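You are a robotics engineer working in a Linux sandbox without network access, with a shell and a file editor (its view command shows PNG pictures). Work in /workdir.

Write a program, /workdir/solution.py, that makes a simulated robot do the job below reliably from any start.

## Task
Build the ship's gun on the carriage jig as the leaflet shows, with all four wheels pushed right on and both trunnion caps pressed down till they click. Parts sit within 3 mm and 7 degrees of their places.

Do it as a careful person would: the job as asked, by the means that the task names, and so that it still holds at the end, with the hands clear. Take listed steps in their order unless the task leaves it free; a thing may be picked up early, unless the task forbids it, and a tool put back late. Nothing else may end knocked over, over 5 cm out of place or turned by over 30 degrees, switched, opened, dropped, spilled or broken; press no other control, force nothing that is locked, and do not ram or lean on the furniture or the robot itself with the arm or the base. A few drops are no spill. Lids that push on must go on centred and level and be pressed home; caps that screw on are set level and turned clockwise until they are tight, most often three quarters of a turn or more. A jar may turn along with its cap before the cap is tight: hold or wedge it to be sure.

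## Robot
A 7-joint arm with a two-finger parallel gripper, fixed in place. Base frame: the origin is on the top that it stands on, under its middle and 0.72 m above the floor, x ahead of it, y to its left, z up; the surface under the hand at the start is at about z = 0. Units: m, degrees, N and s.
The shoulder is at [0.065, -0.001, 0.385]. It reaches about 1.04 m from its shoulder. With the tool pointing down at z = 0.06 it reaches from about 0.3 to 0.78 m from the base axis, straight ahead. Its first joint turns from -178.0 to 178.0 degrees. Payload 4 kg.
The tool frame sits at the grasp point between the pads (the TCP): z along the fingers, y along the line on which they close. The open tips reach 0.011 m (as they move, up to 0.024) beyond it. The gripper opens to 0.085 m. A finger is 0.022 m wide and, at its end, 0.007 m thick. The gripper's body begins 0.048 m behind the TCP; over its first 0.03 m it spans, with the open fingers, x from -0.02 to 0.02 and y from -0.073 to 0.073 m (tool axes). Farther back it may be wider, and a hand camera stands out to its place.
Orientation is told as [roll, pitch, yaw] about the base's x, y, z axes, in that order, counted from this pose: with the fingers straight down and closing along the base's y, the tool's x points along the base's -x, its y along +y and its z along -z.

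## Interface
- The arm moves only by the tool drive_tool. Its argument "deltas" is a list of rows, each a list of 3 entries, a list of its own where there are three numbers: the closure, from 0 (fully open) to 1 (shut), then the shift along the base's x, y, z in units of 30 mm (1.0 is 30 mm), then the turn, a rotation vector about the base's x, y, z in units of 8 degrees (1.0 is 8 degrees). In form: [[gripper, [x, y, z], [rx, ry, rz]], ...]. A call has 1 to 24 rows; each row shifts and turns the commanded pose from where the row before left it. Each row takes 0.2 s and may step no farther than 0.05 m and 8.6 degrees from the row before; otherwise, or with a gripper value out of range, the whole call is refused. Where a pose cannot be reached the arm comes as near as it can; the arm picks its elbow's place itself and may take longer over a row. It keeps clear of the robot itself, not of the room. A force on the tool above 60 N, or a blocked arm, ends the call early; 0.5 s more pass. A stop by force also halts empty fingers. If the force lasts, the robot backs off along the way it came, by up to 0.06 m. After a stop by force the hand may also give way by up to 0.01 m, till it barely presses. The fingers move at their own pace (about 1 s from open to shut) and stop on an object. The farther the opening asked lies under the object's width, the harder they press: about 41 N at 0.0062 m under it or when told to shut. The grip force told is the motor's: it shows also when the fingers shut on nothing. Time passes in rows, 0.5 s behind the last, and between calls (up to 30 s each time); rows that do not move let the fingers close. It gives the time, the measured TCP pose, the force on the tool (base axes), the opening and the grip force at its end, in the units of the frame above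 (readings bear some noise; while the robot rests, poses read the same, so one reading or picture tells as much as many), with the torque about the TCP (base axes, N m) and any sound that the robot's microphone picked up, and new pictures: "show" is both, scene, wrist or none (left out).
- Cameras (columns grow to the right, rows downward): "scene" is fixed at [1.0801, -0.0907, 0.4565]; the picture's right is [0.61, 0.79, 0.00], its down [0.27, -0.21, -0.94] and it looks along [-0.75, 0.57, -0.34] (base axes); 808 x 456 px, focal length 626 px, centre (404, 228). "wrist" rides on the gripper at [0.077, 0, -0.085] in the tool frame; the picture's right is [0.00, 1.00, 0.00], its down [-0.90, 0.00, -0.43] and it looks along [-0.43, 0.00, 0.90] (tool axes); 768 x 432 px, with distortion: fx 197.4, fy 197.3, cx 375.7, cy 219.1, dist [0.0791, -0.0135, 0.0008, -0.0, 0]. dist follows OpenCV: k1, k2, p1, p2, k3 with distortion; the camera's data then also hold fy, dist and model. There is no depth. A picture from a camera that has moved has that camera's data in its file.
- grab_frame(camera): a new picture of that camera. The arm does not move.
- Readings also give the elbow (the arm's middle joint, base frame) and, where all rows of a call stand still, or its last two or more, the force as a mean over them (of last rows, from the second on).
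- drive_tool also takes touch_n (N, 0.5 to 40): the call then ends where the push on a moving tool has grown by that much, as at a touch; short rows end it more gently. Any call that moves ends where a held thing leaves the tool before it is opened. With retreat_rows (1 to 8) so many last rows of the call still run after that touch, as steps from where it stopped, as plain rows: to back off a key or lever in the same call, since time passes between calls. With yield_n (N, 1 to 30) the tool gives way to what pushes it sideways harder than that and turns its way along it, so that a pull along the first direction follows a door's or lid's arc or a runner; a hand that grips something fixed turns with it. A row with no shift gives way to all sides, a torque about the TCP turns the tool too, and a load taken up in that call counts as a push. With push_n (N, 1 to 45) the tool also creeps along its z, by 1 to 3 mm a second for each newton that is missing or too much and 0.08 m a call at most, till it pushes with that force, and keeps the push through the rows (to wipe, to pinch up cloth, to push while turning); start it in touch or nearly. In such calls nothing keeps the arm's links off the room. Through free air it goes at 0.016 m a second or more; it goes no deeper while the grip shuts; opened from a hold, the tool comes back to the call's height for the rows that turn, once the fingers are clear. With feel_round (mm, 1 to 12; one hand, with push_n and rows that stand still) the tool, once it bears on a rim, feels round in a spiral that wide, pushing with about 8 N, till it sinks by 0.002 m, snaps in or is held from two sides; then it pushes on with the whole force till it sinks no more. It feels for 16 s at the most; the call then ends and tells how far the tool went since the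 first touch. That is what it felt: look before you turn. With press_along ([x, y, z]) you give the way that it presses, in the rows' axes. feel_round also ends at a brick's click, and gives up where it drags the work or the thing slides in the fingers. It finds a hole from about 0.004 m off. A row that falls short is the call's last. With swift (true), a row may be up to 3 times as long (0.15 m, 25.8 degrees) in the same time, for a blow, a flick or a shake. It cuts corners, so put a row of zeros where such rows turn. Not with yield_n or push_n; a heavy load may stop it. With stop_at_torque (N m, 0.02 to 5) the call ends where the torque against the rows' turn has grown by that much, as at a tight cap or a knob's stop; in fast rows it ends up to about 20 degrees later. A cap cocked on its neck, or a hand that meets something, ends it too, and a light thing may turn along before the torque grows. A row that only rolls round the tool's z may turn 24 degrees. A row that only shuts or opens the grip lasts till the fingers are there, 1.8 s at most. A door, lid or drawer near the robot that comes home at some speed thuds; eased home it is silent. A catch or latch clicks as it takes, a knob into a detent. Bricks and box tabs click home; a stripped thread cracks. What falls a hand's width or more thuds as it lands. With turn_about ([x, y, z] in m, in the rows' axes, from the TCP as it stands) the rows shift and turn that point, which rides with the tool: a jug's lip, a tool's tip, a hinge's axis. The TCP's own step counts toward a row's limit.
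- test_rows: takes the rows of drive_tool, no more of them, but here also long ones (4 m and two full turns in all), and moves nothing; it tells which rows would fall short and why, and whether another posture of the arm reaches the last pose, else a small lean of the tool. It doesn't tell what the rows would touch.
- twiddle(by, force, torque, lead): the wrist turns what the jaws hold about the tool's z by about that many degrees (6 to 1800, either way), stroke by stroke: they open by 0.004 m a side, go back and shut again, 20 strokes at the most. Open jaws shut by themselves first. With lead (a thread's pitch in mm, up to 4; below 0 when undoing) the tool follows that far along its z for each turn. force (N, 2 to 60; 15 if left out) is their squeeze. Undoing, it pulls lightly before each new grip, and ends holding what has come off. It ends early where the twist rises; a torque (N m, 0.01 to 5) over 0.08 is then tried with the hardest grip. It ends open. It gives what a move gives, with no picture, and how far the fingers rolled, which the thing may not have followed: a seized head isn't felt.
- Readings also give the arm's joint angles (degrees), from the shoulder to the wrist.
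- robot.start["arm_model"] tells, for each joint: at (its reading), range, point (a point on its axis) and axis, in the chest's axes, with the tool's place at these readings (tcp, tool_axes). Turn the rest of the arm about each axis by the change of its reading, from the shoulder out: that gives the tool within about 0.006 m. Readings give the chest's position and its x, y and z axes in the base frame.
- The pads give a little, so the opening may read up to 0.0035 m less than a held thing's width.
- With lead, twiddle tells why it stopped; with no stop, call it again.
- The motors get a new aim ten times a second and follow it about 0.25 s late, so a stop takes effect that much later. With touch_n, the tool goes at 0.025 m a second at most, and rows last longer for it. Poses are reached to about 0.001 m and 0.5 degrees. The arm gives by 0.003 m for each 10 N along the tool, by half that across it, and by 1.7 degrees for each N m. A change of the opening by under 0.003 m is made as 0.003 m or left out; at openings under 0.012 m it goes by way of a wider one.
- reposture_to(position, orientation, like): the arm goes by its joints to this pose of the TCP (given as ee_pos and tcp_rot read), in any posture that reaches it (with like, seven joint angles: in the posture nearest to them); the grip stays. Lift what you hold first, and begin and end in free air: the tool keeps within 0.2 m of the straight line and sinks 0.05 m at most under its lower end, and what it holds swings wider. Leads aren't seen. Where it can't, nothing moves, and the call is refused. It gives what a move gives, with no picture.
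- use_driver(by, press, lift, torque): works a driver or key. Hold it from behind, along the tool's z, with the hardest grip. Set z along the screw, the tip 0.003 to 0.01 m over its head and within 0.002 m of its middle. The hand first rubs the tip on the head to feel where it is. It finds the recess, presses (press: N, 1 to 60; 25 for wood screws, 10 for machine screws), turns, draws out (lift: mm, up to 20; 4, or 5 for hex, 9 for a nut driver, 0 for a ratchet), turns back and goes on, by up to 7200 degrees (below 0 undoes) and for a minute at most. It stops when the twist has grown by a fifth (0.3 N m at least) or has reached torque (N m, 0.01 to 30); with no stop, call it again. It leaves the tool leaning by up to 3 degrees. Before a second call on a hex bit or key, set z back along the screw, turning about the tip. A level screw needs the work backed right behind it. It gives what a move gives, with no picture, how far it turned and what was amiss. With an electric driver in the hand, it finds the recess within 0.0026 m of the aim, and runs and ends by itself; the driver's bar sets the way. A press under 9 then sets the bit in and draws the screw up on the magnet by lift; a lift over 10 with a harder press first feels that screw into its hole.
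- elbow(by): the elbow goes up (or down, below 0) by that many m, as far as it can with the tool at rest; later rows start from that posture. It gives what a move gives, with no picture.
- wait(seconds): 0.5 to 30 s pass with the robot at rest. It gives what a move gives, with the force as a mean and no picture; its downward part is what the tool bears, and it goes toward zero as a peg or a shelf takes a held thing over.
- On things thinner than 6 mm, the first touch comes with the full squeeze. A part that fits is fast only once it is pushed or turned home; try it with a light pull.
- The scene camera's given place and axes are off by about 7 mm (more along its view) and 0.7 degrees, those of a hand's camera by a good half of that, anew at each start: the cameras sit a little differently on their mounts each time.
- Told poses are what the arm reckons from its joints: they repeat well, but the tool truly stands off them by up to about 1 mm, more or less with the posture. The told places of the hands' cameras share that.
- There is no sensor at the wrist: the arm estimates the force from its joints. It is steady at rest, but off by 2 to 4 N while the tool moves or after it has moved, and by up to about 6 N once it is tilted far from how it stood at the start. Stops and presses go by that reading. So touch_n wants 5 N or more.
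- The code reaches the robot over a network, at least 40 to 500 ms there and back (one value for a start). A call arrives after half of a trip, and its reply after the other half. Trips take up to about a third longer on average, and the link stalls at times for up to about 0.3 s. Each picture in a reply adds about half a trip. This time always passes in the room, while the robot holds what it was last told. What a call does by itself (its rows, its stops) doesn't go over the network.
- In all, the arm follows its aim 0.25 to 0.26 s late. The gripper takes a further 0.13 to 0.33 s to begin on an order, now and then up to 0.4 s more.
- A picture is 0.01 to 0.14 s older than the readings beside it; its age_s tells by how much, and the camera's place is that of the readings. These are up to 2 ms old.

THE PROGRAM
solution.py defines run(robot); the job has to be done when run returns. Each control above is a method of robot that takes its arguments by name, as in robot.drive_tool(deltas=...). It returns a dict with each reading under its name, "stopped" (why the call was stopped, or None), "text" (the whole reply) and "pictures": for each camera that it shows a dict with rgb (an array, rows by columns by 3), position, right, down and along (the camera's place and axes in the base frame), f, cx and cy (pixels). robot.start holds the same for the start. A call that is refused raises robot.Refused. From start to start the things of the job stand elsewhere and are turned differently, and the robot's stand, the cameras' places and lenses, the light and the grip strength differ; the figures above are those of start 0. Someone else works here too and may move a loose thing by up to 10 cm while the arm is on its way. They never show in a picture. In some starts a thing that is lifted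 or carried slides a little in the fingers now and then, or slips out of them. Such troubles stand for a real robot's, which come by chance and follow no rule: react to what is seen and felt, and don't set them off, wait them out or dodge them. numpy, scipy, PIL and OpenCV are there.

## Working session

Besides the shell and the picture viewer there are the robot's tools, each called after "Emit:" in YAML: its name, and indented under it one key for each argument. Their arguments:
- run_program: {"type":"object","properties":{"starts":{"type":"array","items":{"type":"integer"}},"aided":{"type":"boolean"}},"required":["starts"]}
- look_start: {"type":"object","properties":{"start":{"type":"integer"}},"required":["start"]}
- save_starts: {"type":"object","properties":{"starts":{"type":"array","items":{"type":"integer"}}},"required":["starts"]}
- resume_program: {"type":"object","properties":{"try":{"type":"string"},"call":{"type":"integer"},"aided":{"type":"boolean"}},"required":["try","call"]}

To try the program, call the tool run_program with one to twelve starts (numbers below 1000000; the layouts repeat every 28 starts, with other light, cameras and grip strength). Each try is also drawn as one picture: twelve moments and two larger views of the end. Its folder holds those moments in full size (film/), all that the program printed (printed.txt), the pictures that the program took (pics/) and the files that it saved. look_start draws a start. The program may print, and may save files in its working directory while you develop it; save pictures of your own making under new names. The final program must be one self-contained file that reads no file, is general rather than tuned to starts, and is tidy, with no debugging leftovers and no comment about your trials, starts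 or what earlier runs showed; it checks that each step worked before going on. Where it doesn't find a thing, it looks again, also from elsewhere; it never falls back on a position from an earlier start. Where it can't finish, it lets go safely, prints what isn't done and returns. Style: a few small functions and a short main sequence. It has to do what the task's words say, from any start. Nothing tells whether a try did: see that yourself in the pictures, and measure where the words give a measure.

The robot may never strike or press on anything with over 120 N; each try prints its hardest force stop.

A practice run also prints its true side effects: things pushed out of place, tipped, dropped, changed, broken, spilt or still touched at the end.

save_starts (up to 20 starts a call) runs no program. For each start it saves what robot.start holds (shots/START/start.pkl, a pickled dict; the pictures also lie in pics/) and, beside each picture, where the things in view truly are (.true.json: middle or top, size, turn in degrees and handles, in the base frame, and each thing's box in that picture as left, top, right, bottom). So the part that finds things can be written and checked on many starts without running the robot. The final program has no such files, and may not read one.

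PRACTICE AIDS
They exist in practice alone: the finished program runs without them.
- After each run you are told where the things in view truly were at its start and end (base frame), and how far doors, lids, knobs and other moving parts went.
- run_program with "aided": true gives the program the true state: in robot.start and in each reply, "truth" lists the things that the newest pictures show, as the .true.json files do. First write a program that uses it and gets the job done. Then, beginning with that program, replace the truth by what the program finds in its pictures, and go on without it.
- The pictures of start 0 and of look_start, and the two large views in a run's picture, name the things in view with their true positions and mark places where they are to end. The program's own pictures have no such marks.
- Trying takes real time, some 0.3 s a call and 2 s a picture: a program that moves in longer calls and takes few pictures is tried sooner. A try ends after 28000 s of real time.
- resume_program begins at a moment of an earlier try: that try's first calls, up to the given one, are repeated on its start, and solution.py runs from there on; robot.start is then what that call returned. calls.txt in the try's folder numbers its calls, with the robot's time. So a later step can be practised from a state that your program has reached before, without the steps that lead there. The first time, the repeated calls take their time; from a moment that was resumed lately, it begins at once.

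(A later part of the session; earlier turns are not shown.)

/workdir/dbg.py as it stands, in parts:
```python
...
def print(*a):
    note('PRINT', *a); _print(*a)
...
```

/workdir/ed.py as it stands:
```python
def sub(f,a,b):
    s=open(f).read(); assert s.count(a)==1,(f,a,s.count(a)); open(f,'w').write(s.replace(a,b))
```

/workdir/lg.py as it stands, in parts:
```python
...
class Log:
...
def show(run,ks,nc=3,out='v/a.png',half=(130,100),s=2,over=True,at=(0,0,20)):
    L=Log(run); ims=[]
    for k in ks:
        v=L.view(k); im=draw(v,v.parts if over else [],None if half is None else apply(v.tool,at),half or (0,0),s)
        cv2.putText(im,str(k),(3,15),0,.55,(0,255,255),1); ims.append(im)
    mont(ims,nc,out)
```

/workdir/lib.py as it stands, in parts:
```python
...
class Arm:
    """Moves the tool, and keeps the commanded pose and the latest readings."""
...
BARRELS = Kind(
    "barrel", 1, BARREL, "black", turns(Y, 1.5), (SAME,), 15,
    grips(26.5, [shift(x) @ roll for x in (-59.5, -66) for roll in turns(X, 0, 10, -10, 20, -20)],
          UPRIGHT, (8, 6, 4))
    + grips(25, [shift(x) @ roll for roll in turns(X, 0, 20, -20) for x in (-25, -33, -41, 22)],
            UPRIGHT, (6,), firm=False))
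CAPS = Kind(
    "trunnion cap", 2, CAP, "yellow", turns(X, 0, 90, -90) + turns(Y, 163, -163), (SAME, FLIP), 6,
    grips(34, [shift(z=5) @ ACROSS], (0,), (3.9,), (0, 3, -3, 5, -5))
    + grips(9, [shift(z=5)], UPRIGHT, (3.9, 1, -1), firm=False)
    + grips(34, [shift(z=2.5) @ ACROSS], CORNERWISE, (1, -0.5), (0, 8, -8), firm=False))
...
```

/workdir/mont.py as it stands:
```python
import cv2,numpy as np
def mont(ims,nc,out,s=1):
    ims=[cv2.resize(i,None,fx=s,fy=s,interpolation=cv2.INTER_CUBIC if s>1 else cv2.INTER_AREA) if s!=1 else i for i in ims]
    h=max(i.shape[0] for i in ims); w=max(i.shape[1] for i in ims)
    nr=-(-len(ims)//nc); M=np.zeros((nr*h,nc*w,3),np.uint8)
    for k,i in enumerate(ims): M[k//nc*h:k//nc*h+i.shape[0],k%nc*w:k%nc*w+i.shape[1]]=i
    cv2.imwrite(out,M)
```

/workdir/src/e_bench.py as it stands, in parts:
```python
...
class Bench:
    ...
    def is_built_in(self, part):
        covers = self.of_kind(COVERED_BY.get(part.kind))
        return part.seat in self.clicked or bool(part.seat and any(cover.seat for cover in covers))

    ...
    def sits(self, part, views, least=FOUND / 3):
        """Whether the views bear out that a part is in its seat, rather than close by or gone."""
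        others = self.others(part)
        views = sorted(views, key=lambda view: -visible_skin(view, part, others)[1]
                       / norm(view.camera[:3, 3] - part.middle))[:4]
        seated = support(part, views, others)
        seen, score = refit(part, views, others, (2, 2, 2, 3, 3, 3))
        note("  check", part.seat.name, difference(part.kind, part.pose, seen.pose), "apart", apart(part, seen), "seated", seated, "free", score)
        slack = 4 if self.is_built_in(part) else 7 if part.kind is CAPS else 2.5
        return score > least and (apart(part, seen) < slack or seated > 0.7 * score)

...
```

```bash
cd /workdir && cat dbg.py seed.py lg.py
```

```text
import pickle, time, traceback
T0 = time.time(); SHOTS = []
QUIET = []
def note(*a):
    if a[0] is None: QUIET.append((NC[0], *a[1:])); return
    def f(x):
        if isinstance(x, np.ndarray): return np.array2string(x.round(1), precision=1, suppress_small=True, separator=' ', floatmode='fixed')
        if isinstance(x, (float, np.floating)): return f'{x:.2f}'
        return str(x)
    _print(f'{NC[0]:3d} p{len(SHOTS):<3d}', *map(f, a), file=NOTES, flush=True)
NOTES = open('x_notes.txt', 'w'); _print = print
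def print(*a):
    note('PRINT', *a); _print(*a)
NC = [0]; BENCH = []
MODEL = {'at': [77.67, 34.57, -8.74, 83.05, 5.56, 62.68, 92.55], 'range': [[-175.0, 175.0], [-126.0, 126.0], [-175.0, 175.0], [2.0, 145.0], [-175.0, 175.0], [-117.0, 117.0], [-175.0, 175.0]], 'point': [[0.06, 0.0, -0.1283], [0.0653, -0.0011, 0.0], [0.097, 0.1141, 0.1733], [0.1161, 0.2313, 0.347], [0.1181, 0.4171, 0.2523], [0.1221, 0.5112, 0.2039], [0.122, 0.5116, 0.0365]], 'axis': [[0.0, 0.0, 1.0], [-0.9769, 0.2135, 0.0], [-0.1212, -0.5543, -0.8234], [-0.9923, 0.0888, 0.0862], [-0.0398, -0.8886, 0.457], [-0.999, 0.0448, 0.0001], [0.0, -0.0022, 1.0]], 'slides': [False, False, False, False, False, False, False], 'tcp': [0.122, 0.5119, -0.1056], 'tool_axes': [[-1.0, 0.0003, 0.0], [0.0003, 1.0, 0.0022], [0.0, 0.0022, -1.0]]}
class Spy:
    def __init__(s, r): s.r = r; s.start = {'arm_model': MODEL, **r.start}; s.Refused = r.Refused
    def __getattr__(s, n):
        def call(**k):
            out = getattr(s.r, n)(**k); NC[0] += 1
            if out.get('stopped') and 'as much as was asked' not in str(out.get('stopped')) or 'out of reach' in out['text']: note('!!', out['ee_pos'], out['contact_force'], str(out.get('stopped'))[:70], *([out['joint angles'], out['text'].split('out of reach')[1][30:130]] if 'out of reach' in out['text'] else []))
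            if 'joint angles' in out: note(None, 'joints', out['joint angles'], out['ee_pos'], out['contact_force'], out['finger_gap'])
            if 'heard' in out['text']: note('HEARD', repr(out.get('heard')))
            return out
        return call
_snap = Bench.snap
def snap(self):
    BENCH[:] = [self]
    r = self.arm.robot.grab_frame(camera='wrist'); p = r['pictures']['wrist']
    self.arm.picture = lambda camera='wrist': p
    v = _snap(self); del self.arm.picture
    q = dict(p); q['rgb'] = cv2.imencode('.png', p['rgb'])[1]
    SHOTS.append(dict(pic=q, tool=self.arm.told, gap=v.gap, truth=r.get('truth'), call=NC[0], held=self.held and (self.parts.index(self.held[0]), self.held[1].tool.copy(), self.held[1].width),
                      parts=[(x.kind.name, x.pose.copy(), x.seat and SEATS.index(x.seat)) for x in self.parts]))
    return v
Bench.snap = snap
def in_hand(view, part, seen):
    R = view.tool[:3, :3].T
    return np.r_[R @ (seen.middle - part.middle), R @ rotation_vector(seen.pose @ inv(part.pose))]
TRUE_NAMES = {'axletree': 'axletree', 'cheek': 'carriage cheek', 'wheel': 'carriage wheel', 'quoin': 'quoin', 'barrel': 'gun barrel', 'trunnion cap': 'trunnion cap'}
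def true_in_hand(view, part):
    T = SHOTS[-1]['truth']; B = BENCH[0].board
    T = T['things'] if isinstance(T, dict) else T
    T = [t for t in T or [] if t['name'] == TRUE_NAMES[part.kind.name]]
    if not T: return None
    c = B[:3, 3].copy(); yaw = round(heading(B[:3, 0]) / 45) * 45
    c[:2] = {135: (523, -43), 45: (488, 78)}.get(yaw, np.round(c[:2] / 10) * 10)
    M = B @ inv(shift(*c) @ turn(Z, yaw))
    t = min(T, key=lambda t: norm(np.array(t['centre']) * 1000 - part.middle))
    return np.r_[view.tool[:3, :3].T @ (apply(M, np.array(t['centre']) * 1000) - part.middle), t['tilt'] - np.degrees(np.arccos(min(1, part.pose[2, 2])))]
_search = Bench.search
def search(self, views):
    if not self.parts and self.arm.robot.start['time'] > 60:
        j = Part(JIGS, self.board @ shift(0, 35)); self.parts.append(refit(j, best_views(views, j.middle, 5), [], (9, 9, .01, .01, .01, 5), reaches=(9, 6, 3, 2))[0])
    _search(self, views)
Bench.search = search
_fb = find_board; RESUMED = []
def find_board(view):
    b = _fb(view)
    if b is not None and RESUMED and abs(wrap(heading(b[:3, 0]) - RESUMED[0])) > 90: b = b @ FLIP
    return b
_run = run
def run(robot):
    if robot.start['time'] > 60: RESUMED.append(globals().get('RESUME_YAW', 100))
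    try:
        _run(Spy(robot))
    except Exception:
        print(traceback.format_exc()[-1200:])
    b = BENCH[0]
    if b.of_kind(JIGS): pickle.dump(b.jig.pose, open('x_jig.pkl', 'wb'))
    pickle.dump(dict(shots=SHOTS, quiet=QUIET, seat=b.camera_seat, mount=b.mount, board=b.board, mat=b.mat), open('x_log.pkl', 'wb'))
    print('real', round(time.time() - T0), 'cpu', round(time.process_time()), 'calls', NC[0], 'pics', len(SHOTS))
SEED = 12
def search2(self, views):
    if not self.parts:
        j = Part(JIGS, self.board @ shift(0, 35)); j = refit(j, best_views(views, j.middle, 5), [], (9, 9, .01, .01, .01, 5), reaches=(9, 6, 3, 2))[0]
        self.parts = [j] + [Part(s.kind, j.pose @ s.pose, s) for s in SEATS[:SEED]]
        self.locate_jig(best_views(views, j.middle, 5))
    _search(self, views)
Bench.search = search2
_build = build
def build(bench):
    look_over(bench, bench.look_at, top_of(bench.in_seat(SEATS[SEED - 1])))
    _build(bench)
from lib import *
import lib,pickle,glob,sys
from mont import mont
lib.note=lambda *a:None
KN={k.name:k for k in KINDS}
class Log:
    def __init__(s,run):
        s.dir='runs/'+run
        d=pickle.load(open(s.dir+'/x_log.pkl','rb')); s.__dict__.update(d)
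    def raw(s,k):
        h=s.shots[k]; p=dict(h['pic']); p['rgb']=cv2.imdecode(p['rgb'],1); return View(p,h['tool'],h['gap'])
    def view(s,k,raw=False):
        h=s.shots[k]; p=dict(h['pic']); p['rgb']=cv2.imdecode(p['rgb'],1)
        v=View(p,h['tool'],h['gap'])
        v.mask_hand(); s.camera_seat=s.seat
        if not hasattr(s,'mount'): s.mount=find_mount([s.raw(j) for j in range(11)])
        if s.mat is not None and not raw: Bench.prepare(s,v)
        v.parts=[Part(KN[n],P,SEATS[st] if isinstance(st,int) else None) for n,P,st in h['parts']]; v.held=h['held']; v.truth=h['truth']
        if v.held: v.parts[v.held[0]].pose=v.tool@inv(v.held[1])
        return v
def draw(v,parts,c=None,half=(70,70),s=3,gamma=0.7):
    im=v.rgb.clip(0,255).astype(np.uint8)[...,::-1]; half=np.array(half)
    if c is None: o=np.zeros(2,int)
    else:
        u=v.project(c).round().astype(int).clip(0,[767,431]); o=u-half
        im=np.pad(im,((300,300),(300,300),(0,0)))[o[1]+300:o[1]+300+2*half[1],o[0]+300:o[0]+300+2*half[0]]
    im=cv2.resize(im,None,fx=s,fy=s,interpolation=cv2.INTER_CUBIC)
    im=(255*(im/255.)**gamma).astype(np.uint8)
    for p in parts:
        _,px,n,out=visible_edges(v,p,[q for q in parts if q is not p])
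        for q,oo in zip(((px-o+0.5)*s-0.5).round().astype(int),out):
            if 0<=q[0]<im.shape[1] and 0<=q[1]<im.shape[0]: im[q[1],q[0]]=(0,255,0) if oo else (255,255,0)
    return im
def show(run,ks,nc=3,out='v/a.png',half=(130,100),s=2,over=True,at=(0,0,20)):
    L=Log(run); ims=[]
    for k in ks:
        v=L.view(k); im=draw(v,v.parts if over else [],None if half is None else apply(v.tool,at),half or (0,0),s)
        cv2.putText(im,str(k),(3,15),0,.55,(0,255,255),1); ims.append(im)
    mont(ims,nc,out)
```

```bash
cd /workdir && for r in runs/028_start*; do echo "== $r"; grep -h "picked" $r/x_notes.txt | sed -E 's/.*picked ([a-z ]+) \[.*\] /\1 /' | tr '\n' ';'; echo; done; for r in runs/025_start{1,2,3}*; do echo "== $r"; grep -h "picked" $r/x_notes.txt | sed -E 's/.*picked ([a-z ]+) \[.*\] /\1 /' | tr '\n' ';'; echo; done
```

```text
== runs/028_start28
axletree 14.10 18.40;axletree 14.10 18.20;cheek 8.80 20.60;cheek 8.80 20.50;wheel 30.90 21.60;wheel 30.90 21.90;wheel 30.90 22.00;wheel 31.90 24.70;quoin 22.10 21.50;barrel 27.30 19.20;trunnion cap 8.80 19.80;trunnion cap 34.00 17.80;trunnion cap 8.80 19.70;trunnion cap 34.00 18.20;
== runs/028_start32
axletree 14.00 23.50;axletree 60.10 23.90;axletree 14.00 26.00;cheek 8.80 29.50;cheek 8.80 29.20;wheel 30.80 23.40;wheel 30.80 23.10;wheel 30.80 23.70;wheel 32.00 30.60;wheel 31.20 25.80;quoin 22.00 23.60;barrel 27.20 30.60;trunnion cap 34.10 18.90;trunnion cap 34.10 18.10;
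== runs/028_start34
axletree 14.10 17.00;axletree 14.10 18.20;axletree 14.10 16.20;cheek 8.90 20.20;cheek 8.90 20.10;wheel 30.70 16.70;wheel 30.70 17.00;wheel 30.70 16.90;wheel 30.70 16.40;quoin 21.80 19.00;barrel 26.60 21.70;trunnion cap 8.90 19.90;trunnion cap 34.00 18.20;trunnion cap 8.90 19.40;trunnion cap 34.00 18.40;
== runs/028_start35
axletree 14.00 19.10;axletree 14.00 18.40;cheek 8.80 20.20;cheek 8.80 20.00;wheel 30.80 21.60;wheel 30.80 21.10;wheel 30.80 21.40;wheel 32.00 27.80;quoin 22.00 21.60;barrel 27.20 22.10;trunnion cap 8.80 20.90;trunnion cap 34.00 17.80;trunnion cap 8.80 20.10;trunnion cap 34.00 17.80;
== runs/028_start36
axletree 13.90 17.10;axletree 60.10 15.60;axletree 13.90 17.80;cheek 8.90 19.10;cheek 8.90 19.30;wheel 30.70 15.80;wheel 30.70 16.30;wheel 30.70 15.90;wheel 32.00 21.00;
== runs/028_start39
axletree 14.00 27.90;axletree 59.90 25.40;axletree 14.00 28.70;cheek 8.90 32.50;cheek 8.90 31.20;wheel 30.80 33.10;wheel 30.80 32.80;wheel 30.80 33.50;wheel 30.80 33.10;quoin 21.90 32.40;barrel 27.30 33.50;barrel 27.30 36.60;trunnion cap 8.90 31.20;trunnion cap 8.90 31.10;trunnion cap 34.00 20.70;trunnion cap 9.20 31.50;trunnion cap 34.00 20.80;
== runs/028_start40
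axletree 13.90 17.20;axletree 13.90 18.70;axletree 13.90 18.80;cheek 8.90 17.30;cheek 8.90 15.40;wheel 30.70 27.40;wheel 30.70 27.40;wheel 30.70 27.50;wheel 30.70 27.10;quoin 22.10 26.90;barrel 26.80 27.10;barrel 27.10 27.10;trunnion cap 34.00 18.00;trunnion cap 34.00 17.90;
== runs/028_start41
axletree 14.00 24.50;axletree 14.00 26.10;cheek 8.70 24.00;cheek 8.70 21.70;wheel 30.80 36.40;wheel 30.80 37.10;wheel 30.80 36.70;wheel 30.80 36.30;quoin 22.10 37.20;barrel 27.10 37.10;barrel 27.10 36.70;quoin 22.10 36.40;barrel 26.90 36.70;trunnion cap 8.70 25.50;trunnion cap 34.00 17.10;trunnion cap 8.70 24.00;trunnion cap 34.00 17.80;
== runs/028_start44
axletree 14.00 20.80;axletree 14.00 23.20;cheek 8.80 20.70;cheek 8.80 18.70;wheel 30.80 33.00;wheel 30.80 32.80;wheel 30.80 33.70;wheel 30.80 33.30;quoin 22.00 33.00;barrel 27.20 32.70;trunnion cap 34.10 18.80;trunnion cap 8.80 22.60;trunnion cap 34.10 19.00;
== runs/028_start46
axletree 14.10 23.70;axletree 14.10 23.70;cheek 8.70 26.70;cheek 8.70 26.90;wheel 30.80 26.90;wheel 30.80 26.70;wheel 30.80 26.20;wheel 30.80 26.80;quoin 22.00 27.30;barrel 27.40 33.90;trunnion cap 33.80 20.20;trunnion cap 8.70 24.00;trunnion cap 33.80 20.90;
== runs/028_start48
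axletree 14.00 19.40;axletree 16.70 16.80;axletree 59.90 16.60;axletree 14.00 18.70;cheek 8.80 16.70;cheek 8.80 17.10;wheel 30.80 17.90;wheel 30.80 17.90;wheel 30.80 18.70;wheel 30.80 18.20;quoin 22.00 17.80;barrel 27.20 22.50;trunnion cap 34.00 18.00;trunnion cap 8.80 20.70;trunnion cap 34.00 18.00;
== runs/028_start49
axletree 13.90 34.10;axletree 13.90 34.00;cheek 8.90 21.40;cheek 8.90 19.40;wheel 30.70 33.30;wheel 30.70 32.60;wheel 30.70 33.30;wheel 30.70 32.90;quoin 22.10 33.80;barrel 27.10 33.40;trunnion cap 8.90 22.20;trunnion cap 34.00 18.00;trunnion cap 9.20 23.00;trunnion cap 34.00 19.10;
== runs/025_start1
axletree 14.10 43.80;axletree 14.10 44.10;cheek 8.90 43.20;cheek 8.90 43.60;wheel 30.70 43.70;wheel 30.70 44.00;wheel 30.70 43.50;wheel 30.70 44.10;quoin 21.80 44.10;barrel 27.40 43.70;trunnion cap 8.90 43.70;trunnion cap 34.00 43.70;trunnion cap 8.90 44.00;trunnion cap 34.00 43.40;
== runs/025_start10
axletree 14.00 29.60;axletree 14.00 29.70;cheek 8.80 30.00;cheek 8.80 29.50;wheel 30.70 30.30;wheel 32.00 30.30;wheel 32.00 29.40;wheel 31.50 30.40;quoin 22.00 30.50;barrel 27.20 29.20;trunnion cap 9.20 30.00;trunnion cap 34.00 30.00;trunnion cap 8.80 29.30;trunnion cap 34.00 29.60;
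== runs/025_start14
axletree 14.10 33.00;axletree 14.10 32.60;cheek 8.80 33.00;cheek 8.80 32.70;wheel 30.70 33.60;wheel 30.70 33.20;wheel 30.70 33.30;wheel 30.70 32.70;quoin 22.10 32.90;barrel 27.20 32.60;trunnion cap 33.90 32.60;trunnion cap 8.80 32.60;trunnion cap 33.90 33.00;trunnion cap 33.90 32.60;trunnion cap 33.90 32.90;
== runs/025_start15
axletree 14.00 29.70;axletree 14.00 29.90;cheek 8.80 30.20;cheek 8.80 29.30;wheel 30.70 29.90;wheel 30.70 29.90;wheel 30.70 29.70;wheel 30.70 29.90;quoin 22.10 29.60;barrel 26.80 29.80;trunnion cap 34.10 30.00;trunnion cap 34.10 29.70;
== runs/025_start17
axletree 14.00 37.90;axletree 14.00 37.30;cheek 8.70 38.20;cheek 8.70 37.70;wheel 30.80 38.10;wheel 30.80 37.50;wheel 30.80 37.40;wheel 30.80 37.40;quoin 22.10 37.70;barrel 28.00 37.70;trunnion cap 33.90 37.60;trunnion cap 33.90 36.50;
== runs/025_start19
axletree 14.00 29.80;axletree 14.00 30.10;cheek 8.70 30.20;cheek 8.70 29.70;wheel 30.80 29.60;wheel 30.80 29.50;wheel 30.80 30.10;wheel 30.80 29.80;quoin 49.90 29.70;quoin 22.10 30.20;barrel 27.10 29.80;trunnion cap 9.20 29.60;trunnion cap 34.00 29.90;trunnion cap 8.70 29.60;trunnion cap 34.00 29.50;
== runs/025_start2
axletree 13.90 27.50;axletree 16.80 26.40;axletree 60.00 26.70;axletree 13.90 26.70;cheek 8.90 27.20;cheek 8.90 27.00;wheel 30.70 26.90;wheel 30.70 26.10;wheel 30.70 26.30;wheel 31.90 27.00;quoin 22.10 27.30;barrel 27.10 25.90;trunnion cap 8.90 26.80;trunnion cap 34.00 27.20;trunnion cap 9.20 27.40;trunnion cap 34.00 26.70;
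== runs/025_start3
axletree 14.10 43.20;axletree 14.10 43.50;cheek 8.80 42.70;cheek 8.80 42.60;wheel 30.90 42.90;wheel 30.90 42.80;wheel 30.90 42.70;wheel 30.90 43.40;quoin 22.10 42.70;barrel 26.90 43.10;trunnion cap 9.20 42.70;trunnion cap 34.00 43.20;trunnion cap 9.20 42.20;trunnion cap 34.00 42.60;
```

```bash
cd /workdir && grep -h "PRINT" runs/028_start*/x_notes.txt | grep -v "real\|is built" ; for r in runs/028_start*; do echo $r $(tail -1 $r/x_notes.txt); done
```

```text
384 p117 PRINT the trunnion cap slipped out of the fingers
 85 p26  PRINT the rear axletree is not in its place
438 p164 PRINT the arm was stopped on its way
449 p168 PRINT the arm was stopped on its way
459 p172 PRINT the arm was stopped on its way
469 p176 PRINT the arm was stopped on its way
479 p180 PRINT the arm was stopped on its way
489 p184 PRINT the arm was stopped on its way
499 p188 PRINT the arm was stopped on its way
509 p192 PRINT the arm was stopped on its way
519 p196 PRINT the arm was stopped on its way
529 p200 PRINT the arm was stopped on its way
539 p204 PRINT the arm was stopped on its way
549 p208 PRINT the arm was stopped on its way
559 p212 PRINT the arm was stopped on its way
559 p212 PRINT Stopped: the quoin could not be fitted. Not fitted: quoin, barrel, left trunnion cap, right trunnion cap
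330 p102 PRINT the barrel is not in its place
366 p116 PRINT the barrel slipped out of the fingers
411 p134 PRINT the trunnion cap slipped out of the fingers
533 p172 PRINT the trunnion cap is not where it was
571 p189 PRINT the trunnion cap is not where it was
302 p95  PRINT the barrel is not in its place
398 p116 PRINT the trunnion cap slipped out of the fingers
425 p128 PRINT the trunnion cap is not where it was
runs/028_start28 465 p142 PRINT real 919 cpu 121 calls 465 pics 142
runs/028_start32 470 p139 PRINT real 879 cpu 115 calls 470 pics 139
runs/028_start34 526 p151 PRINT real 961 cpu 122 calls 526 pics 151
runs/028_start35 465 p135 PRINT real 886 cpu 111 calls 465 pics 135
runs/028_start36 560 p212 PRINT real 1135 cpu 183 calls 560 pics 212
runs/028_start39 671 p222 PRINT real 1163 cpu 178 calls 671 pics 222
runs/028_start40 448 p135 PRINT real 923 cpu 116 calls 448 pics 135
runs/028_start41 566 p170 PRINT real 1047 cpu 133 calls 566 pics 170
runs/028_start44 428 p128 PRINT real 839 cpu 106 calls 428 pics 128
runs/028_start46 447 p132 PRINT real 874 cpu 110 calls 447 pics 132
runs/028_start48 473 p142 PRINT real 912 cpu 116 calls 473 pics 142
runs/028_start49 506 p152 PRINT real 1041 cpu 128 calls 506 pics 152
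```

```bash
cd /workdir
python3 - <<'E'
from ed import sub
sub('src/e_bench.py', "slack = 4 if self.is_built_in(part) else 7 if part.kind is CAPS else 2.5", "slack = {CAPS: 7, BARRELS: 4}.get(part.kind, 4 if self.is_built_in(part) else 2.5)")
E
grep -v "seated 0.00" runs/028_start39/x_notes.txt | sed -n '/^3[0-9][0-9] /,$p' | cut -c1-200 | head -150
```

```text
301 p94    jig [ 0.2 -0.1 -0.1] 0.71 1
301 p94    check quoin [ 0.3 -0.1 -0.3 -0.3 -0.4 -0.2] apart 0.61 seated 0.74 free 0.79
301 p94  plan barrel 0.31 [ 59.5   0.0 -15.4   0.0   0.0 180.0] 40.50 40.50
315 p98  picked barrel [ 0.0  0.5 -0.3  0.1  0.2  0.1] 27.30 33.50
318 p99    slid [-0.2 -0.1  0.1  0.0 -0.2 -0.4] 0.49 wide [-0.5 -0.1  0.3  0.2 -0.2 -0.5] 0.52 TRUE [ 0.3 -0.2 -0.1  4.8]
318 p99    stays [-0.2 -0.2  0.0] 0.64
320 p100   slid [-0.2  0.1  1.0  0.0  2.1 -0.2] 0.50 wide [-0.1 -0.1 -0.5  0.1  0.4 -0.0] 0.44 TRUE [ 0.1 -0.7  0.3  4.7]
320 p100   stays [-0.2 -0.1  0.0] 0.59
324 p100   at [ 0.7 -0.0 -1.2] [ 0.0 -2.2  2.5]
324 p100   at [ 0.7 -0.0 -1.2] [ 0.0 -2.2  2.5]
330 p102   jig [ 0.2 -0.1  0.1] 0.68 1
330 p102   check barrel [ 0.8  1.2  0.2 -3.1 -0.3  0.4] apart 2.57 seated 0.16 free 0.45
330 p102 PRINT the barrel is not in its place
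351 p112   jig [-0.0  0.1 -0.0] 0.66 1
351 p112   check rear left wheel [-0.0 -0.1  0.1  0.1  0.0 -0.1] apart 0.19 seated 0.66 free 0.68
351 p112   check front left wheel [ 0.6 -0.3  0.2 -0.6  0.0  0.2] apart 0.84 seated 0.64 free 0.76
351 p112   check rear right wheel [-0.1  0.0 -0.4 -0.4  0.0 -0.3] apart 0.46 seated 0.74 free 0.76
351 p112   check front right wheel [ 0.2  0.1 -0.4 -0.4  0.0  0.2] apart 0.54 seated 0.79 free 0.81
351 p112   check quoin [ 0.3  0.1  0.4 -0.1 -2.9 -0.6] apart 1.49 seated 0.49 free 0.59
351 p112   check right cheek [ 0.2  0.1 -0.0  0.3 -0.1  0.1] apart 0.34 seated 0.71 free 0.75
351 p112   check left cheek [ 0.1 -0.1  0.1  0.3  0.1  0.1] apart 0.42 seated 0.54 free 0.59
351 p112 ['jig', 'cheek*', 'cheek*', 'barrel', 'quoin*', 'trunnion cap', 'trunnion cap', 'axletree*', 'axletree*', 'wheel*', 'wheel*', 'wheel*', 'wheel*']
351 p112 plan barrel 1.37 [ 59.5   0.0 -15.4   0.0   0.0 180.0] 40.50 40.50
364 p116 picked barrel [-0.0 -0.7 -0.2  0.0 -0.2 -0.4] 27.30 36.60
365 p116 !! [0.3039, 0.3774, 0.1221] [0.4, -0.7, -0.7] stopped in row 2: the held thing left the tool; the commanded pose is 
366 p116 PRINT the barrel slipped out of the fingers
388 p126   jig [-0.4  0.1  0.0] 0.43 1
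388 p126   check rear left wheel [ 0.2 -0.1 -0.0 -0.4  0.0 -0.3] apart 0.30 seated 0.53 free 0.54
388 p126   check front left wheel [ 0.8 -0.2  0.1 -0.7  0.0 -0.1] apart 0.92 seated 0.25 free 0.31
388 p126   check rear right wheel [-0.2 -0.1 -0.3 -0.4  0.0 -0.4] apart 0.49 seated 0.72 free 0.76
388 p126   check front right wheel [-0.1 -0.1 -0.3 -0.3  0.0 -0.2] apart 0.39 seated 0.75 free 0.77
388 p126   check quoin [ 0.2 -0.0  0.3 -0.0 -0.3 -0.7] apart 0.65 seated 0.15 free 0.16
388 p126   check right cheek [ 0.1 -0.0  0.1  0.3 -0.1  0.1] apart 0.33 seated 0.69 free 0.71
388 p126   check left cheek [-0.3  0.1  0.2  0.5  0.1  0.2] apart 0.52 seated 0.08 free 0.09
388 p126   lost cheek 0.09
388 p126   check left cheek [-0.3  0.1  0.2  0.5  0.1  0.2] apart 0.52 seated 0.08 free 0.09
388 p126   check barrel [ 0.5  1.0 -0.0 -2.6 -0.1  0.2] apart 1.80 seated 0.26 free 0.45
396 p130   check left cheek [-0.1 -0.2  0.1 -0.0  0.1  0.2] apart 0.55 seated 0.62 free 0.64
396 p130 ['jig', 'cheek*', 'quoin*', 'trunnion cap', 'trunnion cap', 'axletree*', 'axletree*', 'wheel*', 'wheel*', 'wheel*', 'wheel*', 'barrel*', 'cheek*']
396 p130 regrip trunnion cap 4.28 [ -6.4   0.0 -29.0   0.0  15.0   0.0] 23 23
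408 p134 picked trunnion cap [ 0.6  0.4 -0.8 -0.4 -0.3 -0.0] 8.90 31.20
410 p134 !! [0.4328, 0.5889, 0.0743] [0.0, -1.0, -2.5] stopped in row 7: the held thing left the tool; the commanded pose is 
411 p134 PRINT the trunnion cap slipped out of the fingers
433 p144   jig [0.0 0.1 0.0] 0.57 1
433 p144   check rear left wheel [ 0.2 -0.0  0.1 -0.0  0.0 -0.5] apart 0.30 seated 0.62 free 0.65
433 p144   check front left wheel [ 0.9 -0.4  0.2 -0.6  0.0 -0.2] apart 1.07 seated 0.52 free 0.77
433 p144   check rear right wheel [-0.2 -0.1 -0.4 -0.5  0.0 -0.5] apart 0.59 seated 0.71 free 0.76
433 p144   check front right wheel [-0.1 -0.1 -0.4 -0.5  0.0 -0.3] apart 0.52 seated 0.73 free 0.77
433 p144   check barrel [ 0.5  0.9  0.0 -2.5 -0.1  0.2] apart 1.77 seated 0.27 free 0.46
433 p144 ['jig', 'cheek*', 'quoin*', 'trunnion cap', 'axletree*', 'axletree*', 'wheel*', 'wheel*', 'wheel*', 'wheel*', 'barrel*', 'cheek*', 'trunnion cap']
433 p144 regrip trunnion cap 2.84 [ -3.2   0.0 -27.7   0.0   8.0   0.0] 23 23
444 p148 picked trunnion cap [-0.4  0.3 -0.2 -0.1 -0.5  0.1] 8.90 31.10
447 p149   slid [ 0.0  0.1  0.0 -0.0 -0.1  0.0] 0.71 wide [ 0.0  0.1  0.0  0.0 -0.2 -0.1] 0.71 TRUE [ 0.3 -0.2  0.3 -0.2]
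454 p151 plan left trunnion cap 2.91 [  0.0  -5.0 -23.8   0.0   0.0  90.0] 48 48
466 p155 picked trunnion cap [-0.1 -0.0  0.3  0.1 -0.1  0.1] 34.00 20.70
469 p156   slid [-0.1  0.2  0.2 -0.0  0.4  0.0] 0.74 wide [-0.9  0.2  1.3 -0.0  0.7 -0.0] 0.77 TRUE [ 0.3  0.5 -0.3 -0.1]
469 p156   stays [-0.1  0.0  0.0] 0.57
471 p157   slid [-0.0  0.0  0.1  0.0  0.4 -0.1] 0.79 wide [-0.1  0.0  0.2  0.0  1.0 -0.2] 0.79 TRUE [ 0.2 -0.4 -0.3 -0.3]
471 p157   stays [-0.1 -0.0  0.0] 0.57
478 p157   push 6.00 [0.1 0.1 6.1] [-0.1  0.9 -1.3] [-0.3  0.0  0.0]
479 p157   push 4.50 [-0.3 -0.1  4.8] [ 0.1 -1.7 -0.3] [-0.5 -0.1  0.0]
480 p157   push 3.00 [-0.3 -0.1  2.2] [ 0.1 -0.2 -0.8] [-0.5  0.0 -0.0]
481 p157   push 1.50 [-0.2  0.1  1.1] [-0.0 -0.4 -1.9] [-0.5  0.1 -0.0]
482 p157   push 0.00 [ 0.1 -0.4  0.9] [-2.0 -1.0  2.6] [-0.5  0.0 -0.0]
482 p157   at [ 0.1 -0.4  0.9] [-0.3 -3.2  3.7]
482 p157   at [ 0.1 -0.4  0.9] [-0.3 -3.2  3.7]
488 p159   jig [-0.1 -0.0  0.0] 0.57 1
488 p159   check left trunnion cap [-0.2  0.6  1.6  9.7 -0.5  0.2] apart 2.56 seated 0.43 free 0.53
491 p160   stays [-0.0  0.0 -0.0] 0.54
493 p160   push 6.00 [ 0.3 -0.1  5.3] [-1.4 -0.8 -1.5] [-0.3  0.0  0.0]
494 p160   push 4.50 [-0.7  0.6  3.9] [-0.6 -0.8  0.3] [-0.6  0.1 -0.0]
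495 p160   push 3.00 [-0.4 -0.1  2.7] [ 0.1 -0.4 -0.1] [-0.4 -0.3  0.0]
496 p160   push 1.50 [-0.3  0.1  1.9] [-1.8  0.4  1.8] [-0.3 -0.2  0.0]
497 p160   push 0.00 [-0.0  0.2  1.6] [-1.8  0.6  3.5] [-0.3 -0.2 -0.0]
498 p160   push -1.50 [-0.1  0.2  1.2] [-2.0  0.6  7.0] [-0.4 -0.3  0.0]
499 p160 HEARD 'snap'
499 p160   push -3.00 [-0.4  0.3  0.7] [-0.7  0.8  2.1] [-0.3  0.0  0.0]
504 p162   jig [-0.0 -0.0 -0.0] 0.57 1
504 p162 regrip trunnion cap 5.09 [ -9.7   0.0 -27.9   0.0  23.0   0.0] 23 23
516 p166 picked trunnion cap [ 0.1 -0.3  0.6  0.2 -0.3 -0.1] 9.20 31.50
519 p167   slid [-1.4  0.3  1.7 -0.1 -1.8  0.1] 0.86 wide [-1.4  0.3  1.7 -0.1 -2.4  0.1] 0.86 TRUE [-0.1  0.1 -0.3  0.8]
526 p169 plan right trunnion cap 2.91 [  0.0  -5.0 -23.8   0.0   0.0 -90.0] 48 48
533 p172   lost trunnion cap 0.19
533 p172 PRINT the trunnion cap is not where it was
556 p182   jig [ 0.1 -0.0 -0.1] 0.58 1
556 p182   check rear left wheel [ 0.1  0.0 -0.1 -0.1  0.0 -0.3] apart 0.19 seated 0.64 free 0.66
556 p182   check front left wheel [ 0.8 -0.3  0.3 -0.5  0.0 -0.0] apart 1.00 seated 0.57 free 0.77
556 p182   check rear right wheel [-0.1 -0.1 -0.4 -0.4  0.0 -0.3] apart 0.48 seated 0.72 free 0.76
556 p182   check front right wheel [-0.1 -0.0 -0.3 -0.4  0.0 -0.1] apart 0.38 seated 0.76 free 0.78
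564 p186 ['jig', 'cheek*', 'quoin*', 'trunnion cap*', 'axletree*', 'axletree*', 'wheel*', 'wheel*', 'wheel*', 'wheel*', 'barrel*', 'cheek*', 'trunnion cap']
564 p186 plan right trunnion cap 2.91 [  0.0  -5.0 -23.8   0.0   0.0 -90.0] 48 48
571 p189   lost trunnion cap 0.18
571 p189 PRINT the trunnion cap is not where it was
594 p199   jig [0.1 0.0 0.0] 0.58 1
594 p199   check rear left wheel [ 0.1 -0.2  0.2 -0.3  0.0 -0.2] apart 0.34 seated 0.62 free 0.64
594 p199   check front left wheel [ 0.5 -0.1  0.0 -0.3  0.0 -0.2] apart 0.59 seated 0.65 free 0.76
594 p199   check rear right wheel [-0.2 -0.1 -0.4 -0.4  0.0 -0.4] apart 0.51 seated 0.73 free 0.78
594 p199   check front right wheel [-0.0 -0.0 -0.4 -0.3  0.0 -0.1] apart 0.47 seated 0.76 free 0.78
610 p207   hunt trunnion cap [430.1 339.7  13.6] [0.51, 0.58]
610 p207 ['jig', 'cheek*', 'quoin*', 'trunnion cap*', 'axletree*', 'axletree*', 'wheel*', 'wheel*', 'wheel*', 'wheel*', 'barrel*', 'cheek*', 'trunnion cap']
610 p207 plan right trunnion cap 2.91 [  0.0  -5.0 -23.8   0.0   0.0 -90.0] 48 48
623 p211 picked trunnion cap [ 0.1 -0.7 -0.5 -0.1  0.1  0.2] 34.00 20.80
626 p212   slid [ 0.1  0.1  0.1  0.0  0.0 -0.0] 0.83 wide [ 0.9  0.2 -1.0  0.1  0.3 -0.0] 0.84 TRUE [ 0.3 -0.2 -0.3 -0.0]
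626 p212   stays [-0.2 -0.0  0.0] 0.57
628 p213   slid [ 0.1  0.1 -0.1  0.1 -0.1 -0.1] 0.81 wide [ 1.2  0.1 -1.5  0.2  0.1 -0.1] 0.83 TRUE [ 0.6  0.1 -0.4 -0.1]
628 p213   stays [-0.1 -0.0 -0.0] 0.58
635 p213   push 6.00 [ 0.1 -0.6  6.4] [ 0.6 -0.1 -0.3] [-0.3  0.0  0.0]
636 p213   push 4.50 [-0.6 -0.1  4.6] [ 0.3 -0.1  1.3] [-0.6  0.4 -0.0]
637 p213   push 3.00 [-0.1  0.0  3.4] [0.6 0.0 2.4] [-0.4  0.4 -0.0]
638 p213   push 1.50 [-0.1 -0.2  2.2] [ 0.6 -0.7  3.3] [-0.6  0.4 -0.0]
639 p213   push 0.00 [-0.2 -0.3  2.1] [ 1.4 -0.7  5.3] [-0.7  0.5 -0.0]
639 p213   at [-0.2 -0.2  2.1] [-0.7  0.0  4.5]
639 p213   at [-0.2 -0.2  2.1] [-0.7  0.0  4.5]
645 p215   jig [-0.1  0.1  0.1] 0.53 1
645 p215   check right trunnion cap [-0.4  0.2  1.8  4.9  0.6  0.4] apart 2.41 seated 0.44 free 0.69
648 p216   stays [-0.1 -0.0  0.2] 0.51
650 p216   push 6.00 [0.1 0.2 5.0] [1.2 1.0 0.2] [-0.3  0.0  0.0]
651 p216   push 4.50 [0.0 0.2 3.0] [-0.3  0.7 -1.3] [-0.6 -0.1  0.0]
652 p216   push 3.00 [-0.5 -0.3  2.1] [-1.1  1.5 -0.8] [-0.7 -0.2  0.0]
653 p216   push 1.50 [ 0.3 -0.8  1.5] [-1.9  0.5  2.9] [-0.6 -0.1 -0.0]
654 p216   push 0.00 [ 0.1 -0.5  1.4] [-0.9  0.3  4.4] [-1.0  0.4 -0.0]
655 p216   push -1.50 [ 0.0 -0.7  1.2] [-1.0  0.1  5.9] [-1.3  0.7 -0.0]
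656 p216 HEARD 'snap'
656 p216   push -3.00 [ 0.2 -1.5  0.2] [-2.0 -0.6  2.1] [-0.3  0.0  0.0]
661 p218   jig [0.0 0.1 0.0] 0.53 1
669 p222   jig [ 0.0 -0.3 -0.2] 0.53 1
669 p222   check right cheek [-0.1 -0.1  0.3  0.1  0.0  0.0] apart 0.43 seated 0.50 free 0.53
669 p222   check left trunnion cap [-0.1 -0.1  0.5 -1.3  0.1  0.1] apart 0.63 seated 0.64 free 0.67
669 p222   check rear left wheel [ 0.3  0.1 -0.0  0.2  0.0 -1.1] apart 0.56 seated 0.73 free 0.77
669 p222   check front left wheel [ 0.2 -0.1 -0.0 -0.9  0.0  0.1] apart 0.37 seated 0.71 free 0.74
669 p222   check rear right wheel [-0.0 -0.2 -0.0 -0.3  0.0 -0.3] apart 0.30 seated 0.68 free 0.68
669 p222   check front right wheel [ 0.1 -0.1 -0.4 -0.6  0.0 -0.5] apart 0.52 seated 0.62 free 0.66
669 p222   check barrel [ 0.9  1.3  0.3  2.5 -0.2  0.2] apart 2.33 seated 0.14 free 0.43
669 p222   check left cheek [-0.1 -0.1  0.2 -0.3  0.0 -0.0] apart 0.29 seated 0.51 free 0.51
669 p222   check right trunnion cap [-0.1 -0.2  0.4 -0.2  0.3 -0.2] apart 0.56 seated 0.54 free 0.68
669 p222 PRINT The gun is built.
671 p222 PRINT real 1163 cpu 178 calls 671 pics 222
```

```bash
cd /workdir && export OMP_NUM_THREADS=1 OPENBLAS_NUM_THREADS=1 && python3 - <<'E'
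from lg import *
L=Log('028_start39')
for k in [168,169,170,171,172,185,186,187,188,189,207,208,209]:
    T=L.shots[k]['truth']; T=T['things'] if isinstance(T,dict) else T
    print(k,[(np.round(np.array(t['centre'])*1000,1).tolist(),t.get('tilt'),t.get('turn')) for t in T if t['name']=='trunnion cap'],[P[:3,3].round(1).tolist() for n,P,s in L.shots[k]['parts'] if n=='trunnion cap' and s is None])
show('028_start39',[169,170,171,186,187,188],half=(190,140),s=1.5 and 2)
E
```

```text
168 [([285.0, 436.0, 96.0], 0, None), ([430.0, 339.0, 14.0], 0, None)] [[430.0, 340.1, 9.0]]
169 [([430.0, 339.0, 14.0], 0, None)] [[430.3, 339.5, 9.0]]
170 [([430.0, 339.0, 14.0], 0, None)] [[430.3, 339.5, 9.0]]
171 [([430.0, 339.0, 14.0], 0, None)] [[430.5, 339.5, 9.0]]
172 [([430.0, 339.0, 14.0], 0, None)] []
185 [([285.0, 436.0, 96.0], 0, None), ([430.0, 339.0, 14.0], 0, None)] []
186 [([430.0, 339.0, 14.0], 0, None)] [[430.5, 339.7, 9.0]]
187 [([430.0, 339.0, 14.0], 0, None)] [[430.5, 339.7, 9.0]]
188 [([430.0, 339.0, 14.0], 0, None)] [[430.4, 339.5, 9.0]]
189 [([430.0, 339.0, 14.0], 0, None)] []
207 [([430.0, 339.0, 14.0], 0, None)] [[430.5, 339.5, 9.0]]
208 [([430.0, 339.0, 14.0], 0, None)] [[430.5, 339.5, 9.0]]
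209 [([430.0, 339.0, 14.0], 0, None)] [[430.4, 339.6, 9.0]]
```

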